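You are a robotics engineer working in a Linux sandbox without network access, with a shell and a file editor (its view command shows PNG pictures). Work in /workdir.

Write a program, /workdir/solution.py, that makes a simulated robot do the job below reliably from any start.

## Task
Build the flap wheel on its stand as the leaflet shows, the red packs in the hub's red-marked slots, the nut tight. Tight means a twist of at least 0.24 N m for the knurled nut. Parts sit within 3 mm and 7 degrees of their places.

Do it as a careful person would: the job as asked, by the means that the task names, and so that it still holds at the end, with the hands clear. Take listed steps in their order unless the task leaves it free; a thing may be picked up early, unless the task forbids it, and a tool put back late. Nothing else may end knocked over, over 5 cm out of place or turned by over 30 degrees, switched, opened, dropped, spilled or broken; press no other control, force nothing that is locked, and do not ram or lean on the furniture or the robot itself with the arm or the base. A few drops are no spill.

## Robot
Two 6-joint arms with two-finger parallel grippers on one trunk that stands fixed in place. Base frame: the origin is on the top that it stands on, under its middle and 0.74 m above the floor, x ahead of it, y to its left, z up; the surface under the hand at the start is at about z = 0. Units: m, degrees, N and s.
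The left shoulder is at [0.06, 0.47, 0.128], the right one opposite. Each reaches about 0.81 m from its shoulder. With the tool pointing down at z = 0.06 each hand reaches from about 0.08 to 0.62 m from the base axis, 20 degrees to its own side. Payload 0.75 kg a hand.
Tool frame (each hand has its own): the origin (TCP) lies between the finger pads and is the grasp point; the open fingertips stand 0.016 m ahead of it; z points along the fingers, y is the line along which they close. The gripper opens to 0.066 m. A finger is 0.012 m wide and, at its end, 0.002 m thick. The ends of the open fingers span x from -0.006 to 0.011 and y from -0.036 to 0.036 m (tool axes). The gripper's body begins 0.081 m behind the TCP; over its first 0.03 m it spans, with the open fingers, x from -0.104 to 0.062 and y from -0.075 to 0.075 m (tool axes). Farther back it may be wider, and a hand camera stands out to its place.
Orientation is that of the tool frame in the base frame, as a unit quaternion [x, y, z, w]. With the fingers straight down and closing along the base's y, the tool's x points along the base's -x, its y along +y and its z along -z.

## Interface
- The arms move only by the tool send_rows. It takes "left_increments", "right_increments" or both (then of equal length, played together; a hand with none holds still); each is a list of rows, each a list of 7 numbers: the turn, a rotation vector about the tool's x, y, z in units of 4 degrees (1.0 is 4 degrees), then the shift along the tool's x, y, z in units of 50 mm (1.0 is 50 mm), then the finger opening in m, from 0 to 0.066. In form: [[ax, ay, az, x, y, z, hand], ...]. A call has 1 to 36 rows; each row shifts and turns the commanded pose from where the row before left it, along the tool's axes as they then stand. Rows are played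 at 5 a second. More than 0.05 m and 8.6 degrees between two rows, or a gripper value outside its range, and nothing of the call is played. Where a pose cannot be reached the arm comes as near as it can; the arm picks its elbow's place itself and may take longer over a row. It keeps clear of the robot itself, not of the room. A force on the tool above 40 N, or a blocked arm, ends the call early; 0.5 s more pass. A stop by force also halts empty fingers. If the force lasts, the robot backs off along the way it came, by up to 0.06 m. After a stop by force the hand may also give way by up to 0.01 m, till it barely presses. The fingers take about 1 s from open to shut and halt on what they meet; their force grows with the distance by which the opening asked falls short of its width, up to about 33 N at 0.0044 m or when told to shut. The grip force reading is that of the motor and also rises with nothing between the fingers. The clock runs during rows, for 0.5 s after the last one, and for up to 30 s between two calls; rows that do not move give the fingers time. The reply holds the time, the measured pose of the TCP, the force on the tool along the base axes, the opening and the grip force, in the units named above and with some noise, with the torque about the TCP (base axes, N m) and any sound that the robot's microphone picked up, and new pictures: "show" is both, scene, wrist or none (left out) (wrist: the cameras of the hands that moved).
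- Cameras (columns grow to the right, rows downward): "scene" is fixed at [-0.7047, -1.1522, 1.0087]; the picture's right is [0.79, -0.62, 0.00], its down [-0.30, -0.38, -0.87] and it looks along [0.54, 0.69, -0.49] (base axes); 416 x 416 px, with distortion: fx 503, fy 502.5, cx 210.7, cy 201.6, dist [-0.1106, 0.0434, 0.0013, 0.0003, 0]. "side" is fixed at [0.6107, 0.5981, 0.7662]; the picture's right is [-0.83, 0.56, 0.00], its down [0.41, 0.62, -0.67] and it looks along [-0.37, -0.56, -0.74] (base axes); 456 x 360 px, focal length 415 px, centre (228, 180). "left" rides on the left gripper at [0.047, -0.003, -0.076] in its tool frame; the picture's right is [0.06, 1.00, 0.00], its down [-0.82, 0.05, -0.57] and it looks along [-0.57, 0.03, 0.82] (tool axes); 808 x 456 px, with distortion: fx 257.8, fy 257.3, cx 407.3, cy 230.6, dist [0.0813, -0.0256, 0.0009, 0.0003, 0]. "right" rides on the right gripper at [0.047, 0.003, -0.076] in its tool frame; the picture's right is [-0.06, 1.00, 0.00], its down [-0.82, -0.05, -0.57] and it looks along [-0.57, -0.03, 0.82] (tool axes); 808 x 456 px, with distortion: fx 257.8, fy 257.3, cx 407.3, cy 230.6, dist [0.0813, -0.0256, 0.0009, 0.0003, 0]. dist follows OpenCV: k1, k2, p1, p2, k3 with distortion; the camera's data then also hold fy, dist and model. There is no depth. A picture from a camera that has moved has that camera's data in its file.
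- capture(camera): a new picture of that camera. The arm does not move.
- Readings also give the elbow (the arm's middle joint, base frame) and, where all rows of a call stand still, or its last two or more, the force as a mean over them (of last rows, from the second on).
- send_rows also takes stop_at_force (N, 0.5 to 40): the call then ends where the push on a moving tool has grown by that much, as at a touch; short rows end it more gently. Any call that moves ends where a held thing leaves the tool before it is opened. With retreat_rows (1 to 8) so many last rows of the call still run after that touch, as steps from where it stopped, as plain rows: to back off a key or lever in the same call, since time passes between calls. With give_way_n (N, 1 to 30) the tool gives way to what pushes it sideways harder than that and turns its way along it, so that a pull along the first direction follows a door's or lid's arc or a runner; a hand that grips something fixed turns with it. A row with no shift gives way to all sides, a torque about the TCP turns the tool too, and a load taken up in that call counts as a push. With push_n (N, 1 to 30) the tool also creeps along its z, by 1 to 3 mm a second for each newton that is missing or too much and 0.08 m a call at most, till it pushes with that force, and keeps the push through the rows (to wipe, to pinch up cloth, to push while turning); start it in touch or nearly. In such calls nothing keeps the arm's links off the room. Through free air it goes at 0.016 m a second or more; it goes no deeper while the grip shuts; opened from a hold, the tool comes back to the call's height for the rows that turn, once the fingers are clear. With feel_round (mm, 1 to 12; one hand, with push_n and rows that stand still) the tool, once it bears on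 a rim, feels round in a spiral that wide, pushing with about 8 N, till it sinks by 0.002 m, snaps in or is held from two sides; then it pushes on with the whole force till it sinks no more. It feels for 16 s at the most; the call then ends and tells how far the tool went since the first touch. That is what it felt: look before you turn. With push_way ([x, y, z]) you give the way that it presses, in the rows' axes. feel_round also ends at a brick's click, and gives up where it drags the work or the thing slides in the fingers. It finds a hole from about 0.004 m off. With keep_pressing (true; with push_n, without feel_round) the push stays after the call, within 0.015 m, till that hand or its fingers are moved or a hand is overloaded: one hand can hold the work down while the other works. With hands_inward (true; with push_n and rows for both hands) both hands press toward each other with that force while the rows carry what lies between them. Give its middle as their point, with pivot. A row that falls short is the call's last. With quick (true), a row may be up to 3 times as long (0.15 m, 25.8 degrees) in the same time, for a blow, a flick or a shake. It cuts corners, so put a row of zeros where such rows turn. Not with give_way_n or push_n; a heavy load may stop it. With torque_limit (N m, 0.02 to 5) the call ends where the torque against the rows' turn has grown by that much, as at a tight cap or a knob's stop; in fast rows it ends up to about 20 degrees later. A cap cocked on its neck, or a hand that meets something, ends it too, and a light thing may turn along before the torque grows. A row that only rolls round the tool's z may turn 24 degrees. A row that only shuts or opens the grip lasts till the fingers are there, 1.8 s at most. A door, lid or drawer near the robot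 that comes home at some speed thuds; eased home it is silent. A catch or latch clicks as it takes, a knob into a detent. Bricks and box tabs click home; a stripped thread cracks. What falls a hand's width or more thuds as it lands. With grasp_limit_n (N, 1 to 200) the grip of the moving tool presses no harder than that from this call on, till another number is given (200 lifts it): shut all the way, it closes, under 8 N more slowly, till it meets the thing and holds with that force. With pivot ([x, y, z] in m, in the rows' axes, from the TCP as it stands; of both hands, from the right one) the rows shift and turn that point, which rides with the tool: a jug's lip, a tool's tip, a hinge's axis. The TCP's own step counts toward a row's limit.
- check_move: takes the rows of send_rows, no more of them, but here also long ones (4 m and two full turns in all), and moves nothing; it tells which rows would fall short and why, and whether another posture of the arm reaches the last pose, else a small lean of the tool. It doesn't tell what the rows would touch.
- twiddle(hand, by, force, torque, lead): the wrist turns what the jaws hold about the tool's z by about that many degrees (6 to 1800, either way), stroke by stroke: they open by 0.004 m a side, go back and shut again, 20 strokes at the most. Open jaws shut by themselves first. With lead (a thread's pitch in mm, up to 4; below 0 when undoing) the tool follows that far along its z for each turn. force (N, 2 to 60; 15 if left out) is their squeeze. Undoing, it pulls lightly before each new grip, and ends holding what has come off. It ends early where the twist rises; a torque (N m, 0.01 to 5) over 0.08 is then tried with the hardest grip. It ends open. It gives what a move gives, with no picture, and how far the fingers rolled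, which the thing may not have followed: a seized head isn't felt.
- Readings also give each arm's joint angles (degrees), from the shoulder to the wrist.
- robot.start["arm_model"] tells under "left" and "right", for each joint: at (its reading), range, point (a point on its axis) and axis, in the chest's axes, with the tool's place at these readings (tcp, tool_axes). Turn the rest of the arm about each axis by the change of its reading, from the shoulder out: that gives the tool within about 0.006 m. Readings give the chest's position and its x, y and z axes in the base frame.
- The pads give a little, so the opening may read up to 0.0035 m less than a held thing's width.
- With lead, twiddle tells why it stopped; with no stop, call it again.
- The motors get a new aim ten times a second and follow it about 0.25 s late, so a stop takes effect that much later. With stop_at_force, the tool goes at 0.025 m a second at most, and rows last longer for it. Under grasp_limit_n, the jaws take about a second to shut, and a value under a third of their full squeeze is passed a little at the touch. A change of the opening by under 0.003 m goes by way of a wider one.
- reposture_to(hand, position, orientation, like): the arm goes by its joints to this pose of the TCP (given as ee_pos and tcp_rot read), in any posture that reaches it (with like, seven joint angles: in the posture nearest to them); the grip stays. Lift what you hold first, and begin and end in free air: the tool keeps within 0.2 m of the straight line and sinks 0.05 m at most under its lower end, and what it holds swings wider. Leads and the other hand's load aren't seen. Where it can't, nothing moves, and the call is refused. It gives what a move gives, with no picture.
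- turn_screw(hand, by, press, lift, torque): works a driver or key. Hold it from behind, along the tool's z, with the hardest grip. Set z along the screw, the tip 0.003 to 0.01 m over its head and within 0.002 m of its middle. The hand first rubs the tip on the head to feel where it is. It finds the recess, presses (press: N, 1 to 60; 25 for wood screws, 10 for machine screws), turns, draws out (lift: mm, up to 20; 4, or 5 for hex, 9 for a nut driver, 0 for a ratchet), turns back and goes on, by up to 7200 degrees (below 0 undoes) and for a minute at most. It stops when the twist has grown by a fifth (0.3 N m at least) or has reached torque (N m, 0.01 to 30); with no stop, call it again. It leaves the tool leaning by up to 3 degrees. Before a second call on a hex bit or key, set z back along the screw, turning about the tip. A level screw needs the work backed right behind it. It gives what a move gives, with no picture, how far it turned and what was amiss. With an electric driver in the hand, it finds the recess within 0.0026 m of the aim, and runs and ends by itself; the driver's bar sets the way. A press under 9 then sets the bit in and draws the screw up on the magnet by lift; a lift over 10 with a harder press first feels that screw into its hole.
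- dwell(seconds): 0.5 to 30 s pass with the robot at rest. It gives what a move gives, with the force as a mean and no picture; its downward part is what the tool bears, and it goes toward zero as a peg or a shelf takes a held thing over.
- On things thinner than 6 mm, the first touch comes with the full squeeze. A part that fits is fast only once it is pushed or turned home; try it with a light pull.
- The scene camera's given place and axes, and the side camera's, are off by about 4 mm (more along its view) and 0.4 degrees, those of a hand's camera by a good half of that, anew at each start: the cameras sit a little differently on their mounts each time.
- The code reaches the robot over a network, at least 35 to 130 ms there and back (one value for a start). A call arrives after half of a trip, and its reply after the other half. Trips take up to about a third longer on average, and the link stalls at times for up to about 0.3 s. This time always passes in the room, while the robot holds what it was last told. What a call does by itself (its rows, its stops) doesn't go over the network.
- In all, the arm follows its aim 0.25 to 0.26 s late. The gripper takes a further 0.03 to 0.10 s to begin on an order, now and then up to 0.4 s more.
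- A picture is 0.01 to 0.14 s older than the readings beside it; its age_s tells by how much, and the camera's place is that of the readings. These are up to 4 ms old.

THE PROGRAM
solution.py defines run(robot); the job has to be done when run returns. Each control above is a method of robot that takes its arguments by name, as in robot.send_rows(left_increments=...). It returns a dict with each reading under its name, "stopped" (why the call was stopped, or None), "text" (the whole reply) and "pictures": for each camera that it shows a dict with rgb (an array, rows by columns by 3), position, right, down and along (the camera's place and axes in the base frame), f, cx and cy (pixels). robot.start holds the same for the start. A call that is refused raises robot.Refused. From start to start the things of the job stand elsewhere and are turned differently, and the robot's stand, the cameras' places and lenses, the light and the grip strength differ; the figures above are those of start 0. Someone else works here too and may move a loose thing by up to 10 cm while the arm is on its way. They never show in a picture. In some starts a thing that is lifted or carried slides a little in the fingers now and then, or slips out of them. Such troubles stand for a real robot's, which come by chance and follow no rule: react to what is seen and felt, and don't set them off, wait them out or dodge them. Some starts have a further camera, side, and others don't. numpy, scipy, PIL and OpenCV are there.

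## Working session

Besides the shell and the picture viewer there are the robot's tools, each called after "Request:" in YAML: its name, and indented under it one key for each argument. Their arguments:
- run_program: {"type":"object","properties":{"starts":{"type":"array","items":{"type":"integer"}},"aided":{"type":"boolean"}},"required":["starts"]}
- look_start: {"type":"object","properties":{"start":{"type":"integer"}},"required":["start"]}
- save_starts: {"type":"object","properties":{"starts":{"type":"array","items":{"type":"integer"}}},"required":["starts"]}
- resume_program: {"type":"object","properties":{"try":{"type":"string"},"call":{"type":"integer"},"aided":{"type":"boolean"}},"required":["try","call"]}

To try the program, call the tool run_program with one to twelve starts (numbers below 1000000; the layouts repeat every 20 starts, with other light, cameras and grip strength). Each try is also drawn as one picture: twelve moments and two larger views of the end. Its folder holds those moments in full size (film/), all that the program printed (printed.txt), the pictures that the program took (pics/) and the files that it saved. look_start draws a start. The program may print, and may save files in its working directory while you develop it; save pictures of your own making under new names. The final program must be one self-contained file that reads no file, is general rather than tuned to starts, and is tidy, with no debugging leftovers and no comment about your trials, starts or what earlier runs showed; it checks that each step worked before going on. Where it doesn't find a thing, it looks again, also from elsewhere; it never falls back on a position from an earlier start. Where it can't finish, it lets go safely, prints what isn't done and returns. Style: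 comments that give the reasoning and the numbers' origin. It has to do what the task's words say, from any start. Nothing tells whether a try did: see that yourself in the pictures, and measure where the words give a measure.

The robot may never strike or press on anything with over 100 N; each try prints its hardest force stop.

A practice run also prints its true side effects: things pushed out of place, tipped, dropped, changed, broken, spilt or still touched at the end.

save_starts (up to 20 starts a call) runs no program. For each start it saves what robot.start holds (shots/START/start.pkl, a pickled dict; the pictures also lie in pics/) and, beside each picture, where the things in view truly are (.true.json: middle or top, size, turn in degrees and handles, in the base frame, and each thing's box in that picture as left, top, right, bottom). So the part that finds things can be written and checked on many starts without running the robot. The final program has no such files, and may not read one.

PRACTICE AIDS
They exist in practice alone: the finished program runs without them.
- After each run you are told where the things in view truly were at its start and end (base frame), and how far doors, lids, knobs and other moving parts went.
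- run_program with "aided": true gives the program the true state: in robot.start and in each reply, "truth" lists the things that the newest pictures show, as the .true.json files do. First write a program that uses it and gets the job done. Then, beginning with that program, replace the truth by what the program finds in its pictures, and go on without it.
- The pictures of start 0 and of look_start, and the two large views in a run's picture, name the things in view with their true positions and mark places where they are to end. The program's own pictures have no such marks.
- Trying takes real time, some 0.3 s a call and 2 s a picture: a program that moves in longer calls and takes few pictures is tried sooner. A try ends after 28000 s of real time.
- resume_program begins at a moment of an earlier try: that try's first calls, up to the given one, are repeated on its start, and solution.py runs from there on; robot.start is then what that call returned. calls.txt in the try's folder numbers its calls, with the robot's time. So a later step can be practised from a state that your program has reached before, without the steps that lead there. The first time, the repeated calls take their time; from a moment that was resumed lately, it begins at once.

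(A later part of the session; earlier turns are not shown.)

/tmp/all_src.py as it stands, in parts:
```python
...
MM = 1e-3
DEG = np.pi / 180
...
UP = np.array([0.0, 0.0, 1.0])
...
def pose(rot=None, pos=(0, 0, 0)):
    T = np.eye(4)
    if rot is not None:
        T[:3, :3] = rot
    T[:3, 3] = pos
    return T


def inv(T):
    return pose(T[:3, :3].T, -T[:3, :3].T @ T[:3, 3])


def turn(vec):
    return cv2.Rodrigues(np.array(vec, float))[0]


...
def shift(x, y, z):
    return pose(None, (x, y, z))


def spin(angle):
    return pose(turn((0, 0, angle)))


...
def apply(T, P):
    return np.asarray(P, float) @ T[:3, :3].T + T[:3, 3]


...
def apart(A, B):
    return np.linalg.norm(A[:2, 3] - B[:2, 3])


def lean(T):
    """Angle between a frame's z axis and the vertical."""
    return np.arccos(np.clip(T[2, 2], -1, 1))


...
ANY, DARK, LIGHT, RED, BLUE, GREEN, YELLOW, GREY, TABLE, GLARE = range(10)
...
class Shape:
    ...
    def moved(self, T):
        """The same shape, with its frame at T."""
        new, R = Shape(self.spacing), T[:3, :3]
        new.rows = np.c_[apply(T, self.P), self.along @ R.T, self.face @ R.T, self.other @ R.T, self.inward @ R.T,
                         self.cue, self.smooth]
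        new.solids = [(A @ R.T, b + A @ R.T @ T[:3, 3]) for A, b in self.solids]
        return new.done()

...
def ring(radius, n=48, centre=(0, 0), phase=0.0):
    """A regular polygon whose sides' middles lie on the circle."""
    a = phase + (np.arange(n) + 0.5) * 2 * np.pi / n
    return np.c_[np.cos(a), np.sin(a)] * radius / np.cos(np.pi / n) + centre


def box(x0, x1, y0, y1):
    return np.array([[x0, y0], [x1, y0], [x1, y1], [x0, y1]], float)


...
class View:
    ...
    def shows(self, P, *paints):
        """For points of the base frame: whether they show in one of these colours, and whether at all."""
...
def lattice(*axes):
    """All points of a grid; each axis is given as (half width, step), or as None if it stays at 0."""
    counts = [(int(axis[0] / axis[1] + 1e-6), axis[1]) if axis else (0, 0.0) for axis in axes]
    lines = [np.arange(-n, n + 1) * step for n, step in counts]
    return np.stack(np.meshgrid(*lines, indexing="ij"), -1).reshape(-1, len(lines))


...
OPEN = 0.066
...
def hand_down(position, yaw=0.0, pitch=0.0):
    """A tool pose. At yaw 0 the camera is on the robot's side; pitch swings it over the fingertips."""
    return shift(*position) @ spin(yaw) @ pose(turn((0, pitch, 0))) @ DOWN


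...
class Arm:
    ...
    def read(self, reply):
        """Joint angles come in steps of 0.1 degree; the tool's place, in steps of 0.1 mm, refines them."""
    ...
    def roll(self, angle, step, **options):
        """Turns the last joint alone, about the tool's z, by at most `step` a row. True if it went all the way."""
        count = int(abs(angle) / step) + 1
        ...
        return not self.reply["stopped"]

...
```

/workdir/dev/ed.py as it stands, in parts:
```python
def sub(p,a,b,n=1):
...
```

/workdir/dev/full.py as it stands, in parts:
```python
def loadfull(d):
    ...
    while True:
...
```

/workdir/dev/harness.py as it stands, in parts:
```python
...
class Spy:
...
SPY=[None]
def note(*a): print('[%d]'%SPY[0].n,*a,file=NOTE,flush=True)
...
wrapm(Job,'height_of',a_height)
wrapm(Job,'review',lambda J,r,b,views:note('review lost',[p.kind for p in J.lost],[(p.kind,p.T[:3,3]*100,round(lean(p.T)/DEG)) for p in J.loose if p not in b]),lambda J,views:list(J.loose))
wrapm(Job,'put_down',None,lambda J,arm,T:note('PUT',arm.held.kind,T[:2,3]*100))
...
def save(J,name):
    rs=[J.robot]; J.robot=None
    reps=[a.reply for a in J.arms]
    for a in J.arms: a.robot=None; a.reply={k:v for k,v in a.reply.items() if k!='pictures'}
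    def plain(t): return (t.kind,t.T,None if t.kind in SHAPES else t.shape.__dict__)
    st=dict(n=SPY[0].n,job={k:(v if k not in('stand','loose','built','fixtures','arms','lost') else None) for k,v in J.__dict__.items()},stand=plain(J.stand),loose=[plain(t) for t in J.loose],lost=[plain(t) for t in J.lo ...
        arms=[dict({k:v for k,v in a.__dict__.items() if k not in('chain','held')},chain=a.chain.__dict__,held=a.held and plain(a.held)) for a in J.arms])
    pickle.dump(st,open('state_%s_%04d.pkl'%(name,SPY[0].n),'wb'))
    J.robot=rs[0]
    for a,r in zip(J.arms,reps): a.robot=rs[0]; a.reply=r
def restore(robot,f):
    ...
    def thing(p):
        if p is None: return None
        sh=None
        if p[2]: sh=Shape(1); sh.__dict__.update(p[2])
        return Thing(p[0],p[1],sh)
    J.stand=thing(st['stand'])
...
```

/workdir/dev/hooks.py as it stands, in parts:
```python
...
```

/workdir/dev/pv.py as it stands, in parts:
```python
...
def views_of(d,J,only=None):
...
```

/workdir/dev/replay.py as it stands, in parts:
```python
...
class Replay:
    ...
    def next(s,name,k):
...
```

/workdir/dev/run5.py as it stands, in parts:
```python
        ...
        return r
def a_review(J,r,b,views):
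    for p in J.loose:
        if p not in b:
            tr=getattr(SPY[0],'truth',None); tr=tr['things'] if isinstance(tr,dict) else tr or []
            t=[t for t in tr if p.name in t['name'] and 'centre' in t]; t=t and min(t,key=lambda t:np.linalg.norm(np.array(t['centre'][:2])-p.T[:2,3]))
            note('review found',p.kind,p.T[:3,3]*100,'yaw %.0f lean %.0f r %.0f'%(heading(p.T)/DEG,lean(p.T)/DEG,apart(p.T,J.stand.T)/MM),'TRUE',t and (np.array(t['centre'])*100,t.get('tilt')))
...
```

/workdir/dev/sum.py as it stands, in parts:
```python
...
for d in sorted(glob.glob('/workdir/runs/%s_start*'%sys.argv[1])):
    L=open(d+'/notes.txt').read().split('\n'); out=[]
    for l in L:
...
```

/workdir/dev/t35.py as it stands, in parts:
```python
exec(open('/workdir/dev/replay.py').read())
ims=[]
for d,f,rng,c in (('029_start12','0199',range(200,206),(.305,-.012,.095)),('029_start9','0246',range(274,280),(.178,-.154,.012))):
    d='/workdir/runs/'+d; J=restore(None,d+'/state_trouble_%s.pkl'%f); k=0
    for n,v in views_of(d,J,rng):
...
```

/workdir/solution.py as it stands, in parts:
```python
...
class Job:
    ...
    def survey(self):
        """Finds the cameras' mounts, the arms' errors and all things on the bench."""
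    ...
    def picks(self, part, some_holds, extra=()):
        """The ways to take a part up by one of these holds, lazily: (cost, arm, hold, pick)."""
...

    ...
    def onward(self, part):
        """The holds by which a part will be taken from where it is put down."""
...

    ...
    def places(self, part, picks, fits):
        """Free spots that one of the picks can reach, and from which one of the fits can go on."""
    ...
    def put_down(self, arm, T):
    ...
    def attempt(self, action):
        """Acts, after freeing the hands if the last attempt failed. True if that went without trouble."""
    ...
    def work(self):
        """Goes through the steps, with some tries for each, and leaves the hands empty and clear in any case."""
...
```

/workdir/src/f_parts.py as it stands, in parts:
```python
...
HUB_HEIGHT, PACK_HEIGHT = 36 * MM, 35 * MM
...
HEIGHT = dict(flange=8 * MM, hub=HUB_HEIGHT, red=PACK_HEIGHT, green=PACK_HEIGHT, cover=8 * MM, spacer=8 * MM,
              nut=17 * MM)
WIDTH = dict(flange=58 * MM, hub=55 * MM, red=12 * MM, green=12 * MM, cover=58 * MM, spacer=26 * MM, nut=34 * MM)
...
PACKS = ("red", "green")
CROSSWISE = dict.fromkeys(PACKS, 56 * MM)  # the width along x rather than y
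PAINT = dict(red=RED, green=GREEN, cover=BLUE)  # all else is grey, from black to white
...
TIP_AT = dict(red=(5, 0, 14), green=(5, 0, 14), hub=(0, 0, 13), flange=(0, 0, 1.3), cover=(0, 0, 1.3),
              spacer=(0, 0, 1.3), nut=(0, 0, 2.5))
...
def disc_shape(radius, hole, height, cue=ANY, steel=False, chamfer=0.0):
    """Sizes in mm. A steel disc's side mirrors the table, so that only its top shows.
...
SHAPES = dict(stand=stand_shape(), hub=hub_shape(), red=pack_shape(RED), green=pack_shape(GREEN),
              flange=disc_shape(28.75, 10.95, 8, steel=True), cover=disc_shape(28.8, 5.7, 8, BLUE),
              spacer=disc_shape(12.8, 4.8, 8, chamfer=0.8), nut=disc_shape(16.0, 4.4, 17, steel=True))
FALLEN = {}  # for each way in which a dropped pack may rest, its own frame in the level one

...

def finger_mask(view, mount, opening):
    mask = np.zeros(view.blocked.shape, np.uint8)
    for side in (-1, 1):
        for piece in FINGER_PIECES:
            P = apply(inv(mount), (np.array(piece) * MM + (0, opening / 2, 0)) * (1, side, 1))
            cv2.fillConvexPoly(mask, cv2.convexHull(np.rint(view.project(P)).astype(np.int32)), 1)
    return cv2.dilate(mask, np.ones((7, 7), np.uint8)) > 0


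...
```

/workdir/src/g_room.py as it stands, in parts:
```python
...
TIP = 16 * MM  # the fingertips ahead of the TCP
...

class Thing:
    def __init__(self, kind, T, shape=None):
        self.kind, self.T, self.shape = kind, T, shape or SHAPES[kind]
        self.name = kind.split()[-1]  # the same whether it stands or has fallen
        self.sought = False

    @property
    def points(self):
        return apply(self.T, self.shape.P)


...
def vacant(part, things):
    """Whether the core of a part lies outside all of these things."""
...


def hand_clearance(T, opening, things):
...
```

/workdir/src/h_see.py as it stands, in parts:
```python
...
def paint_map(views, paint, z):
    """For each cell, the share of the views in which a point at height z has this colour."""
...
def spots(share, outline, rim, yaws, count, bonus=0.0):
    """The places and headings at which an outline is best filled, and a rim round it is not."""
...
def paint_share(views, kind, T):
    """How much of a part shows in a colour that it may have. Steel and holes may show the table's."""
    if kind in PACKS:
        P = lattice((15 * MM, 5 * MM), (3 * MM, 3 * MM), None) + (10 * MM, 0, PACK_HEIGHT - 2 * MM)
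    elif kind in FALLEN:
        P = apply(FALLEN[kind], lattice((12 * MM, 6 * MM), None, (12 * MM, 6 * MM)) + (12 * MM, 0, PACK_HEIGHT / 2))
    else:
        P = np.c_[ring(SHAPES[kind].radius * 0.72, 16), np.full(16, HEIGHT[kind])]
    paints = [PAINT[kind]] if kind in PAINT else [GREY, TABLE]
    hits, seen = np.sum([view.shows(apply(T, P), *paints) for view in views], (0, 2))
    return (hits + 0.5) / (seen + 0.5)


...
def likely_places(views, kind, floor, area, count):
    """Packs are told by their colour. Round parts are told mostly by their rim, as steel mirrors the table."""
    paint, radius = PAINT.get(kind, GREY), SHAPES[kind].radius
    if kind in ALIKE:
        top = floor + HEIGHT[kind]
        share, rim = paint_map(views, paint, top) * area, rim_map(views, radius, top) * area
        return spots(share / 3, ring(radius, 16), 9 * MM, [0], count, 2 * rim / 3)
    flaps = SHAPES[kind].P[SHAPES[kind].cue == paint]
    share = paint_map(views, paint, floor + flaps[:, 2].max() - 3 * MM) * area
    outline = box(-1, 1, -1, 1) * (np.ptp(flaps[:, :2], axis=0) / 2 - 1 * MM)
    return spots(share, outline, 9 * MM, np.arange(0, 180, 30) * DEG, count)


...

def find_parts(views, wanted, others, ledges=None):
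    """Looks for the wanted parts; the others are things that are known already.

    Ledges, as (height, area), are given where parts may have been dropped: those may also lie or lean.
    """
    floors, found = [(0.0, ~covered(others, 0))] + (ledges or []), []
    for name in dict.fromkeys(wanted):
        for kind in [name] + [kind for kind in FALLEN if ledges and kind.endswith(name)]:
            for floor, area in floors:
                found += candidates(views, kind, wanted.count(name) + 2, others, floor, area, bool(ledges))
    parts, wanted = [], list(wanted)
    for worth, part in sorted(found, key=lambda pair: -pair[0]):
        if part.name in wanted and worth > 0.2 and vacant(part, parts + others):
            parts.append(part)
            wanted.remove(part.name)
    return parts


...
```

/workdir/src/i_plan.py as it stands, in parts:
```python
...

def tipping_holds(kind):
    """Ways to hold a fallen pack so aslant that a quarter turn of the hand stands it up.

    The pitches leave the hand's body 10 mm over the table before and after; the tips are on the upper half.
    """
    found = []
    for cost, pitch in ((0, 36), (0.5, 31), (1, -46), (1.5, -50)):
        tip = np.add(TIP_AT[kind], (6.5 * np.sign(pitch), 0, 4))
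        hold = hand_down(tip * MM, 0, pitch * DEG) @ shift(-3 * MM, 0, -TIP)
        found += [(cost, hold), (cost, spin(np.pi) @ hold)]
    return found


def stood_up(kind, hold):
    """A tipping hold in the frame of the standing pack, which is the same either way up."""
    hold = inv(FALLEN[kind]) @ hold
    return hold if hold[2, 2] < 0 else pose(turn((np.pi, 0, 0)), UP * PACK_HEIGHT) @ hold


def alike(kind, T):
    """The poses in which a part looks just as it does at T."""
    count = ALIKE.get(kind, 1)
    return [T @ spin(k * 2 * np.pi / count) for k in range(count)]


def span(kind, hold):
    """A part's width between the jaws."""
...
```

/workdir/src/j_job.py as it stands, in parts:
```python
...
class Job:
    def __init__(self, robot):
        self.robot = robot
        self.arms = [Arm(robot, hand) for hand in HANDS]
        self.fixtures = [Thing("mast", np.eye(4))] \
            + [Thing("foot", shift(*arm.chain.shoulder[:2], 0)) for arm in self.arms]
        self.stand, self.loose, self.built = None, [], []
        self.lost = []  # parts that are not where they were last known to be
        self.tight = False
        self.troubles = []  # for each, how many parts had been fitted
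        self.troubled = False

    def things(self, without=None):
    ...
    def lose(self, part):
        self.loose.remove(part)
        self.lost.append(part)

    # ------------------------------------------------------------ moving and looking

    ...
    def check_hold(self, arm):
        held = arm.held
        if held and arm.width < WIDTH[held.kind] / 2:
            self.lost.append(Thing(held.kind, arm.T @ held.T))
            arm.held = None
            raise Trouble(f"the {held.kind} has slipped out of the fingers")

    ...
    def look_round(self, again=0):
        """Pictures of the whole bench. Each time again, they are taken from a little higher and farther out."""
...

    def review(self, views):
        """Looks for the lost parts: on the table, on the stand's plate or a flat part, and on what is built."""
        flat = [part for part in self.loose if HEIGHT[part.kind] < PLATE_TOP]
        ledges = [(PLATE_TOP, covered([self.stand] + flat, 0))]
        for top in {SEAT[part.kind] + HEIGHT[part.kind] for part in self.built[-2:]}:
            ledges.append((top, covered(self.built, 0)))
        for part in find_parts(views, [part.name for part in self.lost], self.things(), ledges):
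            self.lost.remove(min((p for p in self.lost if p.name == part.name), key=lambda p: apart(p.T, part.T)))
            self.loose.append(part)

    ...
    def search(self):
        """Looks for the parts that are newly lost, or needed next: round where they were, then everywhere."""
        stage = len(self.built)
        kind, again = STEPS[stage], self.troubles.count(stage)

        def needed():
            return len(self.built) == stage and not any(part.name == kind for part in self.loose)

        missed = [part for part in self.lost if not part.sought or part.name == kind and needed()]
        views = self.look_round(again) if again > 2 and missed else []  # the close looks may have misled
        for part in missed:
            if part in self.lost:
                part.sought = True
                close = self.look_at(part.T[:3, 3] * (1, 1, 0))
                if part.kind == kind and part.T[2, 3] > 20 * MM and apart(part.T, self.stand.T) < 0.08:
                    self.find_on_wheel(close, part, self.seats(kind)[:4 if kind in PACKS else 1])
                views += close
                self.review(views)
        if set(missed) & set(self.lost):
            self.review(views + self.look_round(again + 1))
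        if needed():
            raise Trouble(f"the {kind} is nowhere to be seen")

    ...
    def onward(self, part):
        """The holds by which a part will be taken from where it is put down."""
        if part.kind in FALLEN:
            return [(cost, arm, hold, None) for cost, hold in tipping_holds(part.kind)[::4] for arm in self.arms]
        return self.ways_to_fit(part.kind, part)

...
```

View /workdir/v/a.png

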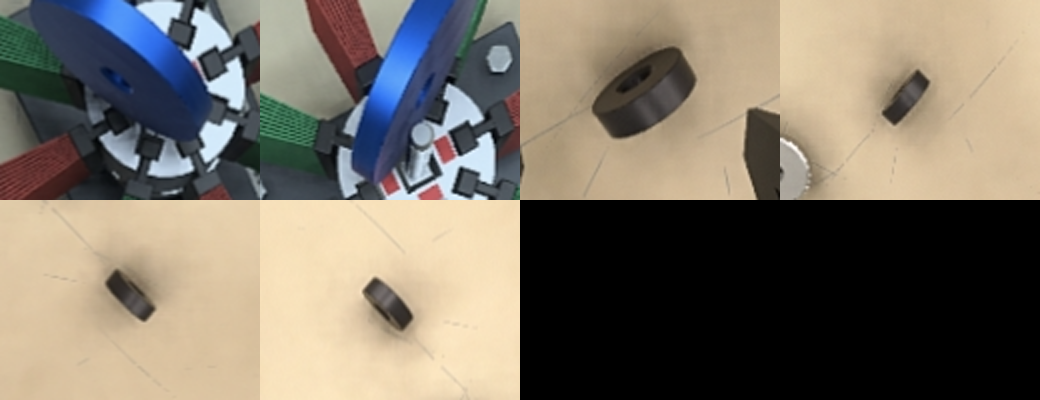

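```bash
cd /workdir && cat > /tmp/e8.py <<'EOF'
exec(open('/workdir/dev/ed.py').read())
s=open('/workdir/src/f_parts.py').read()
a,b=s.index('FALLEN = {}'),s.index('def finger_mask')
s=s[:a]+'''FALLEN = {}  # for each other way in which a dropped part may rest: the part's own frame in the level one


def add_fallen(how, name, shape, rot, lift, width, tip):
    """Enters such a way as a kind of part. Its x runs along the part's axis, so a turn about y stands it up."""
    kind = f"{how} {name}"
    FALLEN[kind] = pose(rot, lift * MM * UP - rot @ UP * HEIGHT[name] / 2)
    shape = SHAPES[kind] = shape.moved(FALLEN[kind])
    shape.cue[shape.cue == DARK] = ANY  # it may rest on the stand's plate, which is darker still
    HEIGHT[kind], WIDTH[kind], CROSSWISE[kind], TIP_AT[kind] = shape.height, width * MM, HEIGHT[name], (0, 0, tip)
    if name in PAINT:
        PAINT[kind] = PAINT[name]


def add_all_fallen():
    forward, backward = turn((0, 90 * DEG, 0)), turn((0, -90 * DEG, 0))
    sideways = turn((3.55 * DEG, 0, 0)) @ np.roll(np.eye(3), 1, 0)  # on the clamp and the end of the flaps
    for name in PACKS:
        add_fallen("flat", name, SHAPES[name], sideways, 5.7, 56, 1.5)
        add_fallen("root-up", name, SHAPES[name], forward, 27.9, 12, 19)
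        add_fallen("root-down", name, SHAPES[name], backward, 28.15, 14, 32)
    for name in ("flange", "cover", "spacer", "nut"):
        radius = SHAPES[name].radius / MM
        shape = disc_shape(radius, SHAPES[name].bore / MM, HEIGHT[name] / MM, PAINT.get(name, ANY), chamfer=0.1)
        add_fallen("on-edge", name, shape, forward, radius, WIDTH[name] / MM, radius - 7)


add_all_fallen()


'''+s[b:]
open('/workdir/src/f_parts.py','w').write(s)
sub('h_see.py','''    if kind in PACKS:
        P = lattice((15 * MM, 5 * MM), (3 * MM, 3 * MM), None) + (10 * MM, 0, PACK_HEIGHT - 2 * MM)
    elif kind in FALLEN:
        P = apply(FALLEN[kind], lattice((12 * MM, 6 * MM), None, (12 * MM, 6 * MM)) + (12 * MM, 0, PACK_HEIGHT / 2))
    else:
        P = np.c_[ring(SHAPES[kind].radius * 0.72, 16), np.full(16, HEIGHT[kind])]
    paints = [PAINT[kind]] if kind in PAINT else [GREY, TABLE]
    hits, seen = np.sum([view.shows(apply(T, P), *paints) for view in views], (0, 2))
''','''    name = name_of(kind)
    if kind in PACKS:  # the top of the flaps; neighbours in the wheel hide the rest
        P = lattice((15 * MM, 5 * MM), (3 * MM, 3 * MM), None) + (10 * MM, 0, PACK_HEIGHT - 2 * MM)
    elif name in PACKS:
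        P = lattice((12 * MM, 6 * MM), None, (12 * MM, 6 * MM)) + (12 * MM, 0, PACK_HEIGHT / 2)
    else:
        P = np.c_[ring(SHAPES[name].radius * 0.72, 16), np.full(16, HEIGHT[name])]
    P, paints = apply(T @ FALLEN.get(kind, np.eye(4)), P), [PAINT[kind]] if kind in PAINT else [GREY, TABLE]
    hits, seen = np.sum([view.shows(P, *paints) for view in views], (0, 2))
''')
sub('h_see.py','''    flaps = SHAPES[kind].P[SHAPES[kind].cue == paint]
    share = paint_map(views, paint, floor + flaps[:, 2].max() - 3 * MM) * area
    outline = box(-1, 1, -1, 1) * (np.ptp(flaps[:, :2], axis=0) / 2 - 1 * MM)
    return spots(share, outline, 9 * MM, np.arange(0, 180, 30) * DEG, count)
''','''    P = SHAPES[kind].P[(SHAPES[kind].cue == paint) | (paint == GREY)]
    height = P[:, 2].max() - 3 * MM if name_of(kind) in PACKS else HEIGHT[kind] * 0.7
    outline = box(-1, 1, -1, 1) * (np.ptp(P[:, :2], axis=0) / 2 - 1 * MM)
    return spots(paint_map(views, paint, floor + height) * area, outline, 9 * MM, np.arange(0, 180, 30) * DEG, count)
''')
sub('h_see.py','''"""Packs are told by their colour. Round parts are told mostly by their rim, as steel mirrors the table."""''','''"""Level round parts are told mostly by their rim, as steel mirrors the table; all else by its colour."""''')
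sub('h_see.py','''def find_parts(views, wanted, others, ledges=None):''','''def find_parts(views, wanted, others, ledges=None, misled=(), least=0.2):''')
sub('h_see.py','''    Ledges, as (height, area), are given where parts may have been dropped: those may also lie or lean.
''','''    Ledges, as (height, area), are given where parts may have been dropped: those may also lie or lean.
    Misled lists what a hand went for in vain. A true part is worth 0.3 to 0.7, a chance likeness rarely 0.3.
''')
sub('h_see.py','''kind for kind in FALLEN if ledges and kind.endswith(name)]''','''kind for kind in FALLEN if ledges and name_of(kind) == name]''')
sub('h_see.py','''    parts, wanted = [], list(wanted)
    for worth, part in sorted(found, key=lambda pair: -pair[0]):
        if part.name in wanted and worth > 0.2 and vacant''','''    found = [(worth * 0.7 ** sum(m.kind == part.kind and apart(m.T, part.T) < 8 * MM for m in misled), part)
             for worth, part in found]
    parts, wanted = [], list(wanted)
    for worth, part in sorted(found, key=lambda pair: -pair[0]):
        if part.name in wanted and worth > least and vacant''')
sub('g_room.py','''class Thing:
''','''def name_of(kind):
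    """What a part is, whichever way it rests."""
    return kind.split()[-1]


class Thing:
''')
sub('g_room.py','''        self.name = kind.split()[-1]  # the same whether it stands or has fallen
''','''        self.name = name_of(kind)
''')
s=open('/workdir/src/i_plan.py').read()
a,b=s.index('def tipping_holds'),s.index('def alike')
s=s[:a]+'''def tipping_holds(kind):
    """Ways to hold a fallen part so aslant that a quarter turn of the hand stands it up.

    The tips are on what will be the upper half. Only these pitches can leave the hand's body over the table
    both before and after.
    """
    found = []
    for cost, pitch in ((0, 36), (0.3, 41), (0.5, 31), (1, -46), (1.5, -50)):
        tip = np.add(TIP_AT[kind], (0.19 * CROSSWISE[kind] / MM * np.sign(pitch), 0, 4))
        hold = hand_down(tip * MM, 0, pitch * DEG) @ shift(-3 * MM, 0, -TIP)
        if hand_clearance(stood_up(kind, hold), OPEN, []) > 0:
            found += [(cost, hold), (cost, spin(np.pi) @ hold)]
    return found


def stood_up(kind, hold):
    """A tipping hold in the frame of the standing part, which is the same either way up."""
    hold = inv(FALLEN[kind]) @ hold
    return hold if hold[2, 2] < 0 else pose(turn((np.pi, 0, 0)), UP * CROSSWISE[kind]) @ hold


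'''+s[b:]
open('/workdir/src/i_plan.py','w').write(s)
sub('j_job.py','tipping_holds(part.kind)[::4]','tipping_holds(part.kind)[::2]')
sub('j_job.py','arm.width < WIDTH[held.kind] / 2','arm.width < span(held.kind, inv(held.T)) * 0.4')
sub('j_job.py','''        self.tight = False
''','''        self.misled = []  # parts, as they seemed to rest, that a hand went for in vain
        self.tight = False
''')
sub('j_job.py','''        self.loose.remove(part)
        self.lost.append(part)
''','''        self.loose.remove(part)
        self.lost.append(part)
        self.misled.append(part)
''')
sub('j_job.py','def review(self, views):','def review(self, views, least):')
sub('j_job.py','self.things(), ledges):','self.things(), ledges, self.misled, least):')
sub('j_job.py','''                self.review(views)
''','''                self.review(views, 0.3)
''')
sub('j_job.py','self.review(views + self.look_round(again + 1))','self.review(views + self.look_round(again + 1), 0.2)')
EOF
python3 /tmp/e8.py
sed -i 's/lambda J,r,b,views:note/lambda J,r,b,views,least:note/; s/lambda J,views:list(J.loose)/lambda J,views,least:list(J.loose)/; s/for k in (.loose.,.built.,.fixtures.,.lost.): setattr/J.misled=[]\n    for k in ("loose","built","fixtures","lost"): setattr/' dev/harness.py
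sed -i "s/'fixtures','arms','lost') else None/'fixtures','arms','lost','misled') else None/" dev/harness.py
sed -i 's/def a_review(J,r,b,views)/def a_review(J,r,b,views,least)/; s/lambda J,views:list(J.loose)/lambda J,views,least:list(J.loose)/' dev/run5.py
cat > dev/t36.py <<'EOF'
# re-find after each recorded drop: worth of the right and of the best wrong candidate
exec(open('/workdir/dev/replay.py').read())
import re
_c=candidates; C=[]
def candidates(*a):
    for w,p in _c(*a): C.append((w,p)); yield w,p
cases=[(d,int(m)) for d in sorted(glob.glob('/workdir/runs/'+sys.argv[3])) for m in re.findall(r'\[(\d+)\] TROUBLE the .* slipped',open(d+'/notes.txt').read())]
for d,n in cases[int(sys.argv[1])::int(sys.argv[2])]:
    J=restore(None,d+'/state_trouble_%04d.pkl'%n); N=open(d+'/notes.txt').read(); rev=[int(m) for m in re.findall(r'\[(\d+)\] review lost',N) if int(m)>n]
    nxt=min([int(m) for m in re.findall(r'\[(\d+)\] (?:PICK|TROUBLE)',N) if int(m)>n]+[9999]); rev=[r for r in rev if r<=nxt][:2]
    if not rev or len(J.lost)!=1: continue
    J.lost=[Thing(J.lost[0].name,J.lost[0].T)]
    for p in J.loose:
        if p.kind not in SHAPES: p.kind=p.kind.replace('root ','root-')
    name=J.lost[0].name; L=loadfull(d); T=[x for m,_,k,r in L if n<m<=rev[-1]+2 and k.get('show') for t in [r['truth']] for x in (t['things'] if isinstance(t,dict) else t) if name in x['name']]
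    T=[x for x in T if all(np.hypot(*(p.T[:2,3]-x['centre'][:2]))>.012 for p in J.loose+J.built if p.name==name)]
    out=[]
    for r in rev:
        V=[v for m,v in views_of(d,J,range(n+1,r+1))]; C.clear(); lost,loose=list(J.lost),list(J.loose); J.review(V,9); J.lost,J.loose=lost,loose
        def right(p): return bool(T) and np.linalg.norm(p.T[:3,3]+p.T[:3,2]*HEIGHT[p.kind]/2-T[-1]['centre'])<.009 and (p.kind in FALLEN)==(45<T[-1].get('tilt',0)<135)
        C.sort(key=lambda c:-c[0]); ok=[c for c in C if vacant(c[1],J.things())]
        g=next((c for c in ok if right(c[1])),None); b=next((c for c in ok if not right(c[1])),None)
        out.append('%dv +%s -%s'%(len(V),g and '%.2f %s'%(g[0],g[1].kind.split()[0]),b and '%.2f %s'%(b[0],b[1].kind.split()[0])))
    print(d[-6:],n,name,T and (T[-1]['centre'][2],T[-1].get('tilt')),' | '.join(out),flush=True)
EOF
sed -i 's/return Thing(p\[0\],p\[1\],sh)/return Thing(p[0].replace("root ","root-"),p[1],sh)/' dev/harness.py
(for i in 0 1; do OMP_NUM_THREADS=1 timeout 560 python3 dev/t36.py $i 2 '029_start*' > /tmp/t36_$i.txt 2>&1 & done; wait; cat /tmp/t36_*.txt | cut -c1-130 | head -40)
```

```text
tart12 50 hub (0.056, 0) 3v +None -0.21 hub
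start2 134 green (0.055, 2) 3v +None -0.32 root-up
start2 238 cover (0.004, 0) 3v +0.82 cover -0.05 on-edge
start2 280 spacer (0.004, 0) 3v +0.68 spacer -0.55 on-edge
start3 47 hub (0.018, 0) 3v +0.59 hub -0.11 hub
start3 257 nut (0.009, 0) 3v +0.65 nut -0.47 on-edge
start6 200 green (0.006, 90) 3v +0.20 flat -0.24 root-down
start6 300 green (0.078, 92) 3v +0.47 flat -0.26 green
start7 30 flange (0.004, 0) 3v +None -0.71 flange
start7 54 flange (0.004, 0) 23v +None -0.72 flange
start7 149 hub (0.056, 0) 3v +None -0.08 hub
start9 65 green (0.006, 90) 3v +0.64 flat -0.17 root-down
tart12 199 cover (0.102, 90) 3v +0.27 on-edge -0.02 cover | 23v +0.31 on-edge -0.04 on-edge
start2 147 green (0.006, 90) 3v +0.67 flat -0.23 green
start2 265 spacer (0.004, 0) 2v +0.62 spacer -0.43 on-edge
start3 31 flange (0.034, 0) 3v +None -0.20 flange
start3 243 spacer (0.086, 0) 3v +None -0.31 on-edge
start6 157 green (0.006, 90) 3v +0.58 flat -0.24 green
start6 235 green (0.006, 90) 23v +0.59 flat -0.21 root-down
start6 314 green (0.006, 90) 3v +0.65 flat -0.31 root-down
start7 42 flange (0.004, 0) 3v +None -0.69 flange
start7 92 flange (0.009, 11) 22v +None -0.65 flange
start7 388 nut (0.009, 0) 3v +0.63 nut -0.40 on-edge
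start9 246 spacer (0.012, 90) 3v +None -0.61 on-edge | 23v +None -0.38 on-edge
```

```bash
cd /workdir && cat dev/run4.py; tail -n +246 runs/029_start9/calls.txt | head -3 | cut -c1-100; (cat src/*.py dev/harness.py dev/hooks.py dev/run4.py; echo "STATE='/workdir/runs/029_start9/state_trouble_0246.pkl'") > solution.py
```

```text
def run(robot):
    SPY[0]=robot=Spy(robot)
    J=restore(robot,STATE); J.__dict__.setdefault('troubles',[]); J.__dict__.setdefault('tight',False)
    for a in J.arms:
        a.read(robot.start); a.aim=a.q; a.__dict__.setdefault('dazzled',False)
    J.troubled='trouble' in STATE
    try: J.work()
    except Exception: traceback.print_exc()
246 621.7 s send_rows
247 622.6 s send_rows
248 624.5 s send_rows
```

Request:
resume_program:
  try: "029_start9"
  call: 246

```text
start 9: the program ran to its end; ended at 867 s after 99 calls; force stops 0; side effects: none; picture: runs/030_start9/film.png
truly, at the start (base frame, m): steel flange middle [0.104, -0.08, 0.004], turned 58.0 degrees; slotted hub middle [0.203, 0.084, 0.018], turned 157.0 degrees; red flap pack middle [0.249, 0.226, 0.018], turned 58.0 degrees; green flap pack middle [0.545, -0.245, 0.018], turned -72.0 degrees; red flap pack middle [0.436, 0.029, 0.018], turned 178.0 degrees; green flap pack middle [0.278, -0.292, 0.018], turned 23.0 degrees; red flap pack middle [0.33, 0.15, 0.018], turned 66.0 degrees; green flap pack middle [0.458, -0.216, 0.018], turned -138.0 degrees; red flap pack middle [0.394, 0.152, 0.018], turned -105.0 degrees; green flap pack middle [0.367, -0.039, 0.018], turned -50.0 degrees; blue cover plate middle [0.331, -0.148, 0.004], turned 115.0 degrees; black spacer middle [0.234, -0.232, 0.004], turned 123.0 degrees; knurled nut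 middle [0.252, -0.161, 0.009], turned 144.0 degrees; leaflet middle [0.606, 0.058, 0.133], turned -87.0 degrees
truly, at the end (base frame, m): steel flange middle [0.296, -0.01, 0.034], turned 117.0 degrees; slotted hub middle [0.295, -0.01, 0.056], turned 90.0 degrees; red flap pack middle [0.295, 0.033, 0.055], turned 90.0 degrees; green flap pack middle [0.263, -0.041, 0.055], turned -135.0 degrees; red flap pack middle [0.295, -0.054, 0.055], turned -90.0 degrees; green flap pack middle [0.325, -0.041, 0.055], turned -45.0 degrees; red flap pack middle [0.338, -0.01, 0.055], turned 0.0 degrees; green flap pack middle [0.338, 0.026, 0.038], turned -166.0 degrees; red flap pack middle [0.251, -0.011, 0.055], turned -180.0 degrees; green flap pack middle [0.166, -0.167, 0.006], turned 74.0 degrees; blue cover plate middle [0.295, -0.01, 0.078], turned 100.0 degrees; black spacer middle [0.296, -0.01, 0.086], turned -62.0 degrees; knurled nut middle [0.295, -0.01, 0.098], turned 135.0 degrees; parts bin middle [0.58, -0.57, 0.063], turned -90.0 degrees; wire brush middle [0.61, 0.47, 0.02], turned -82.0 degrees
The wheel is built and its nut is tight.
```

```bash
cd /workdir && grep -v "gauge\|settle\|held\|jaws\|part at" runs/030_start9/notes.txt | cut -c1-140 | head -24; ls runs/030_start9/pics | head -8 | tr '\n' ' '; ls runs/030_start9/film | tr '\n' ' '
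```

```text
[251] SEATED spacer q0.23 101 height 19.1 [-0.14 0.05 0.00 0.14 0.17 19.12]
[251] SEATED spacer q0.00 31 height 0.1 [-0.02 0.03 -0.00 0.03 0.01 0.05]
[251] SEATED spacer q0.15 66 height 0.1 [-0.02 -0.01 -0.00 -0.05 0.00 0.11]
[251] review lost [] [('spacer', array([30.26, -10.59, 0.00]), 0)]
[251] PICK right spacer [30.26 -10.59] pitch 10
[252] measure spacer q0.75 [0.01 -0.00 0.00 -0.40 -0.08 0.50]
[259] PUT spacer [34.50 -34.50]
[264] measure spacer q0.78 [-0.00 0.00 -0.00 -0.22 -0.10 0.85]
[264] PICK right spacer [34.40 -34.40] pitch 0
[265] measure spacer q0.81 [0.00 -0.01 0.00 -0.04 -0.05 0.97]
[284] SEATED spacer q1.09 84 height 0.8 [0.12 -0.77 -0.00 -0.34 -0.39 0.85]
[284] done spacer 758
[284] PICK right nut [25.30 -16.29] pitch 0
[285] measure nut q0.62 [-0.00 0.01 -0.00 0.23 -0.12 -0.45]
[298] SEATED nut q0.94 72 height 7.1 [-0.27 0.17 -0.00 0.01 0.23 7.11]
[298] done nut 798
[342] PULL True [-0.05, 0.06, 0.48]
[344] SEATED nut q0.97 72 height 0.1 [0.06 0.05 0.00 -0.09 0.05 0.11]
[344] done nut 982
292_right.json 292_right.png 293_right.json 293_right.png 294_right.json 294_right.png 296_right.json 296_right.png 00_0s.png 01_28s.png 02_68s.png 03_115s.png 04_150s.png 05_198s.png 06_282s.png 07_350s.png 08_436s.png 09_539s.png 10_754s.png 11_867s.png 
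```

View /workdir/runs/030_start9/film.png

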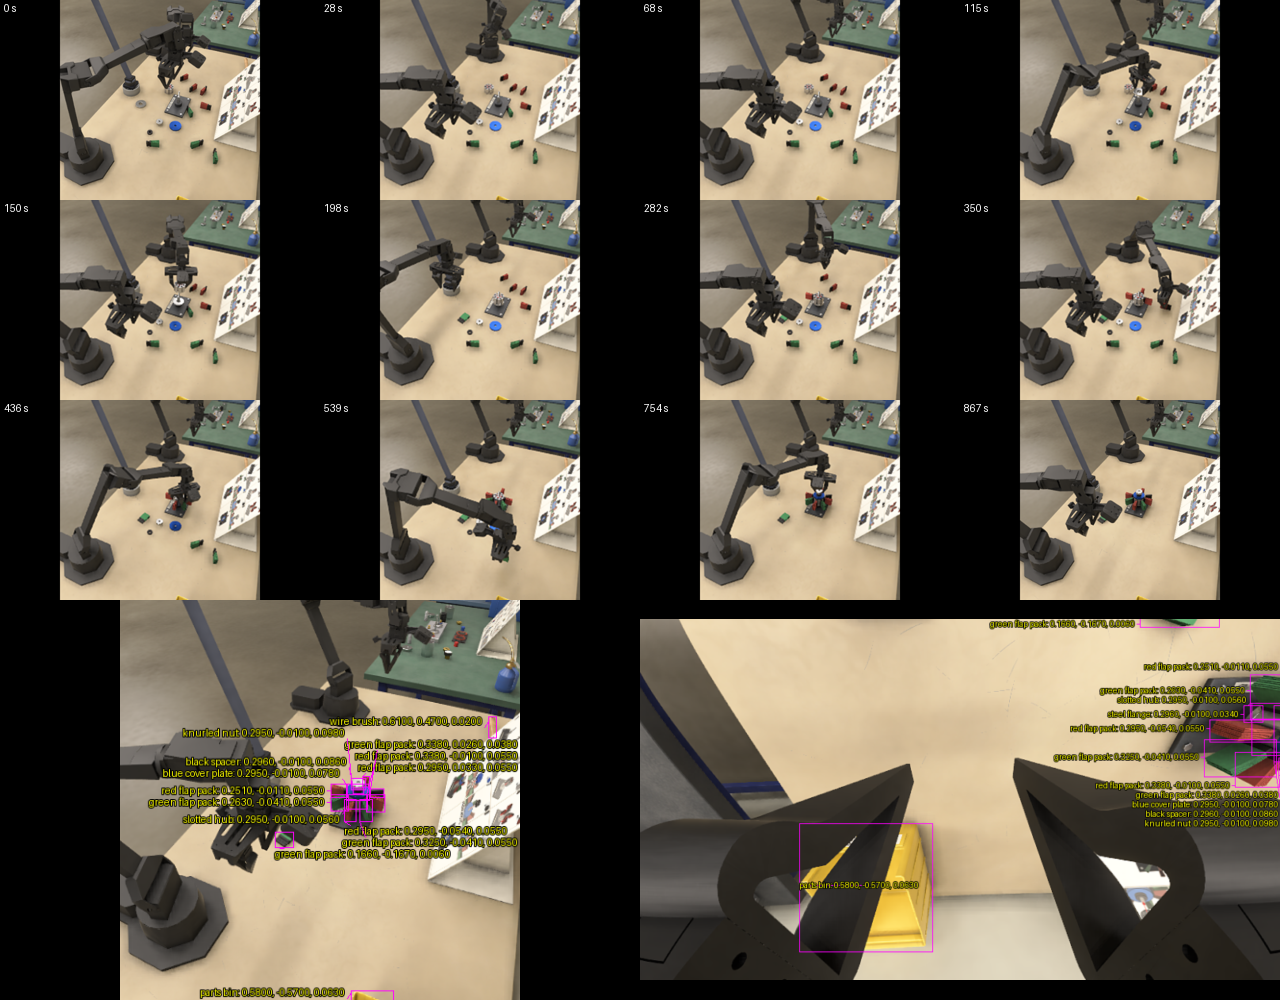

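```bash
cd /workdir && cat > dev/run6.py <<'EOF'
# practice only: lay parts down in their fallen poses, forget them, and let the job go on
import random
def stage(J,kind):
    for part in [p for p in J.loose if p.kind==name_of(kind)]:
      for cost,hold in tipping_holds(kind):
        st=stood_up(kind,hold)
        for _,arm,_,pick in list(J.picks(part,[(0,st)])):
            f=Thing(kind,part.T); J.loose.remove(part)
            plans=J.places(f,[(0,arm,hold,pick)],J.onward(f)); J.loose.append(part)
            if plans:
                T=min(plans,key=lambda p:p[0])[1][4]; note('STAGED',kind,T[:2,3]*100)
                J.pick(arm,part,st,pick); arm.held=Thing(kind,arm.held.T@st@inv(hold)); J.put_down(arm,T); return
    note('STAGED none',kind)
def run(robot):
    SPY[0]=robot=Spy(robot); J=Job(robot)
    try:
        J.survey()
        for kind in ('on-edge spacer','on-edge nut','on-edge cover','on-edge flange','root-up red','root-down green'):
            J.attempt(lambda:stage(J,kind))
        for p in [p for p in J.loose if p.kind in FALLEN]: J.loose.remove(p); J.lost.append(Thing(p.name,shift(.02,.01,0)@p.T))
        J.troubles=[]; J.misled=[]; note('STAGED all')
        J.work()
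    except Exception: traceback.print_exc()
EOF
cat src/*.py dev/harness.py dev/hooks.py dev/run6.py > solution.py
```

```text
(no output)
```

Request:
run_program:
  starts: [1,4]
  aided: true

```text
start 1: the program ran to its end; ended at 2284 s after 658 calls; force stops 0; side effects: none; picture: runs/031_start1/film.png
truly, at the start (base frame, m): steel flange middle [0.201, 0.368, 0.004], turned 66.0 degrees; slotted hub middle [0.126, -0.203, 0.018], turned -115.0 degrees; red flap pack middle [0.448, 0.159, 0.018], turned -90.0 degrees; green flap pack middle [0.334, 0.172, 0.018], turned -1.0 degrees; red flap pack middle [0.437, 0.336, 0.018], turned -112.0 degrees; green flap pack middle [0.318, -0.226, 0.018], turned 64.0 degrees; red flap pack middle [0.209, 0.136, 0.018], turned -113.0 degrees; green flap pack middle [0.144, 0.005, 0.018], turned 13.0 degrees; red flap pack middle [0.29, 0.427, 0.018], turned 126.0 degrees; green flap pack middle [0.442, -0.008, 0.018], turned 94.0 degrees; blue cover plate middle [0.337, 0.309, 0.004], turned -45.0 degrees; black spacer middle [0.064, -0.047, 0.004], turned -81.0 degrees; knurled nut middle [0.357, -0.087, 0.009], turned -83.0 degrees; leaflet middle [0.593, 0.128, 0.133], turned -96.0 degrees; wire brush middle [0.61, 0.57, 0.02], turned -82.0 degrees
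truly, at the end (base frame, m): steel flange middle [0.295, 0.089, 0.034], turned 37.0 degrees; slotted hub middle [0.295, 0.09, 0.056], turned -180.0 degrees; red flap pack middle [0.296, 0.046, 0.055], turned -90.0 degrees; green flap pack middle [0.334, 0.172, 0.018], turned -1.0 degrees; red flap pack middle [0.339, 0.089, 0.055], turned 0.0 degrees; green flap pack middle [0.223, -0.063, 0.018], turned -60.0 degrees; red flap pack middle [0.252, 0.089, 0.055], turned -180.0 degrees; green flap pack middle [0.144, 0.005, 0.018], turned 13.0 degrees; red flap pack middle [0.319, 0.286, 0.032], turned 92.0 degrees; green flap pack middle [0.442, -0.008, 0.018], turned 94.0 degrees; blue cover plate middle [0.32, 0.338, 0.004], turned -45.0 degrees; black spacer middle [0.106, 0.101, 0.004], turned 82.0 degrees; knurled nut middle [0.191, -0.098, 0.016], turned 29.0 degrees; parts bin middle [0.58, -0.47, 0.063], turned -90.0 degrees; wire brush middle [0.61, 0.57, 0.02], turned -82.0 degrees
Trouble: the on-edge cover has slipped out of the fingers
Trouble: a pose was out of reach
Trouble: the root-up red does not stand where it was put
Trouble: the jaws closed to 0 mm on the on-edge nut
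Trouble: the jaws closed to 0 mm on the on-edge nut
Trouble: the jaws closed to 0 mm on the on-edge nut
Trouble: the root-up red is not where it was
Trouble: the red is nowhere to be seen
Trouble: the red is nowhere to be seen
Trouble: the red is nowhere to be seen
Trouble: the red is nowhere to be seen
Trouble: the red is nowhere to be seen
Trouble: the red is nowhere to be seen
Trouble: the root-up red is not where it was
Trouble: the red is nowhere to be seen
Not done: fit the red, fit the green, fit the green, fit the green, fit the green, fit the cover, fit the spacer, fit the nut, tighten the nut.

start 4: the program ran to its end; ended at 1505 s after 405 calls; force stops 0; side effects: none; picture: runs/031_start4/film.png
truly, at the start (base frame, m): steel flange middle [0.226, -0.224, 0.004], turned -89.0 degrees; slotted hub middle [0.303, 0.13, 0.018], turned -141.0 degrees; red flap pack middle [0.192, 0.155, 0.018], turned -92.0 degrees; green flap pack middle [0.051, -0.26, 0.018], turned 16.0 degrees; red flap pack middle [0.06, -0.072, 0.018], turned 66.0 degrees; green flap pack middle [0.331, -0.281, 0.018], turned 157.0 degrees; red flap pack middle [0.201, 0.27, 0.018], turned -145.0 degrees; green flap pack middle [0.142, -0.005, 0.018], turned -41.0 degrees; red flap pack middle [0.277, 0.277, 0.018], turned -74.0 degrees; green flap pack middle [0.36, -0.03, 0.018], turned -133.0 degrees; blue cover plate middle [0.09, 0.113, 0.004], turned -120.0 degrees; black spacer middle [0.34, -0.228, 0.004], turned 84.0 degrees; knurled nut middle [0.303, -0.134, 0.009], turned -36.0 degrees; leaflet middle [0.551, -0.028, 0.133], turned -87.0 degrees
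truly, at the end (base frame, m): steel flange middle [0.395, 0.133, 0.029], turned -173.0 degrees; slotted hub middle [0.303, 0.13, 0.018], turned -141.0 degrees; red flap pack middle [0.192, 0.155, 0.018], turned -92.0 degrees; green flap pack middle [0.453, -0.349, 0.018], turned 119.0 degrees; red flap pack middle [0.351, -0.168, 0.018], turned 30.0 degrees; green flap pack middle [0.331, -0.281, 0.018], turned 157.0 degrees; red flap pack middle [0.201, 0.27, 0.018], turned -145.0 degrees; green flap pack middle [0.142, -0.005, 0.018], turned -41.0 degrees; red flap pack middle [0.277, 0.277, 0.018], turned -74.0 degrees; green flap pack middle [0.36, -0.03, 0.018], turned -133.0 degrees; blue cover plate middle [0.377, 0.276, 0.004], turned 75.0 degrees; black spacer middle [0.306, -0.188, 0.012], turned -148.0 degrees; knurled nut middle [0.431, 0.337, 0.016], turned 149.0 degrees; wire brush middle [0.56, 0.47, 0.02], turned -82.0 degrees; parts bin middle [0.53, -0.57, 0.063], turned -90.0 degrees
Trouble: the spacer has slipped out of the fingers
Trouble: the on-edge cover does not stand where it was put
Trouble: the on-edge flange has slipped out of the fingers
Trouble: the root-up red does not stand where it was put
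Trouble: the on-edge spacer is not where it was
Trouble: the red does not stand where it was put
Trouble: no hand can take the flange
Trouble: the flange is nowhere to be seen
Trouble: the flange is nowhere to be seen
Trouble: the flange is nowhere to be seen
Trouble: the flange is nowhere to be seen
Trouble: the flange is nowhere to be seen
Not done: fit the flange, fit the hub, fit the red, fit the red, fit the red, fit the red, fit the green, fit the green, fit the green, fit the green, fit the cover, fit the spacer, fit the nut, tighten the nut.
```

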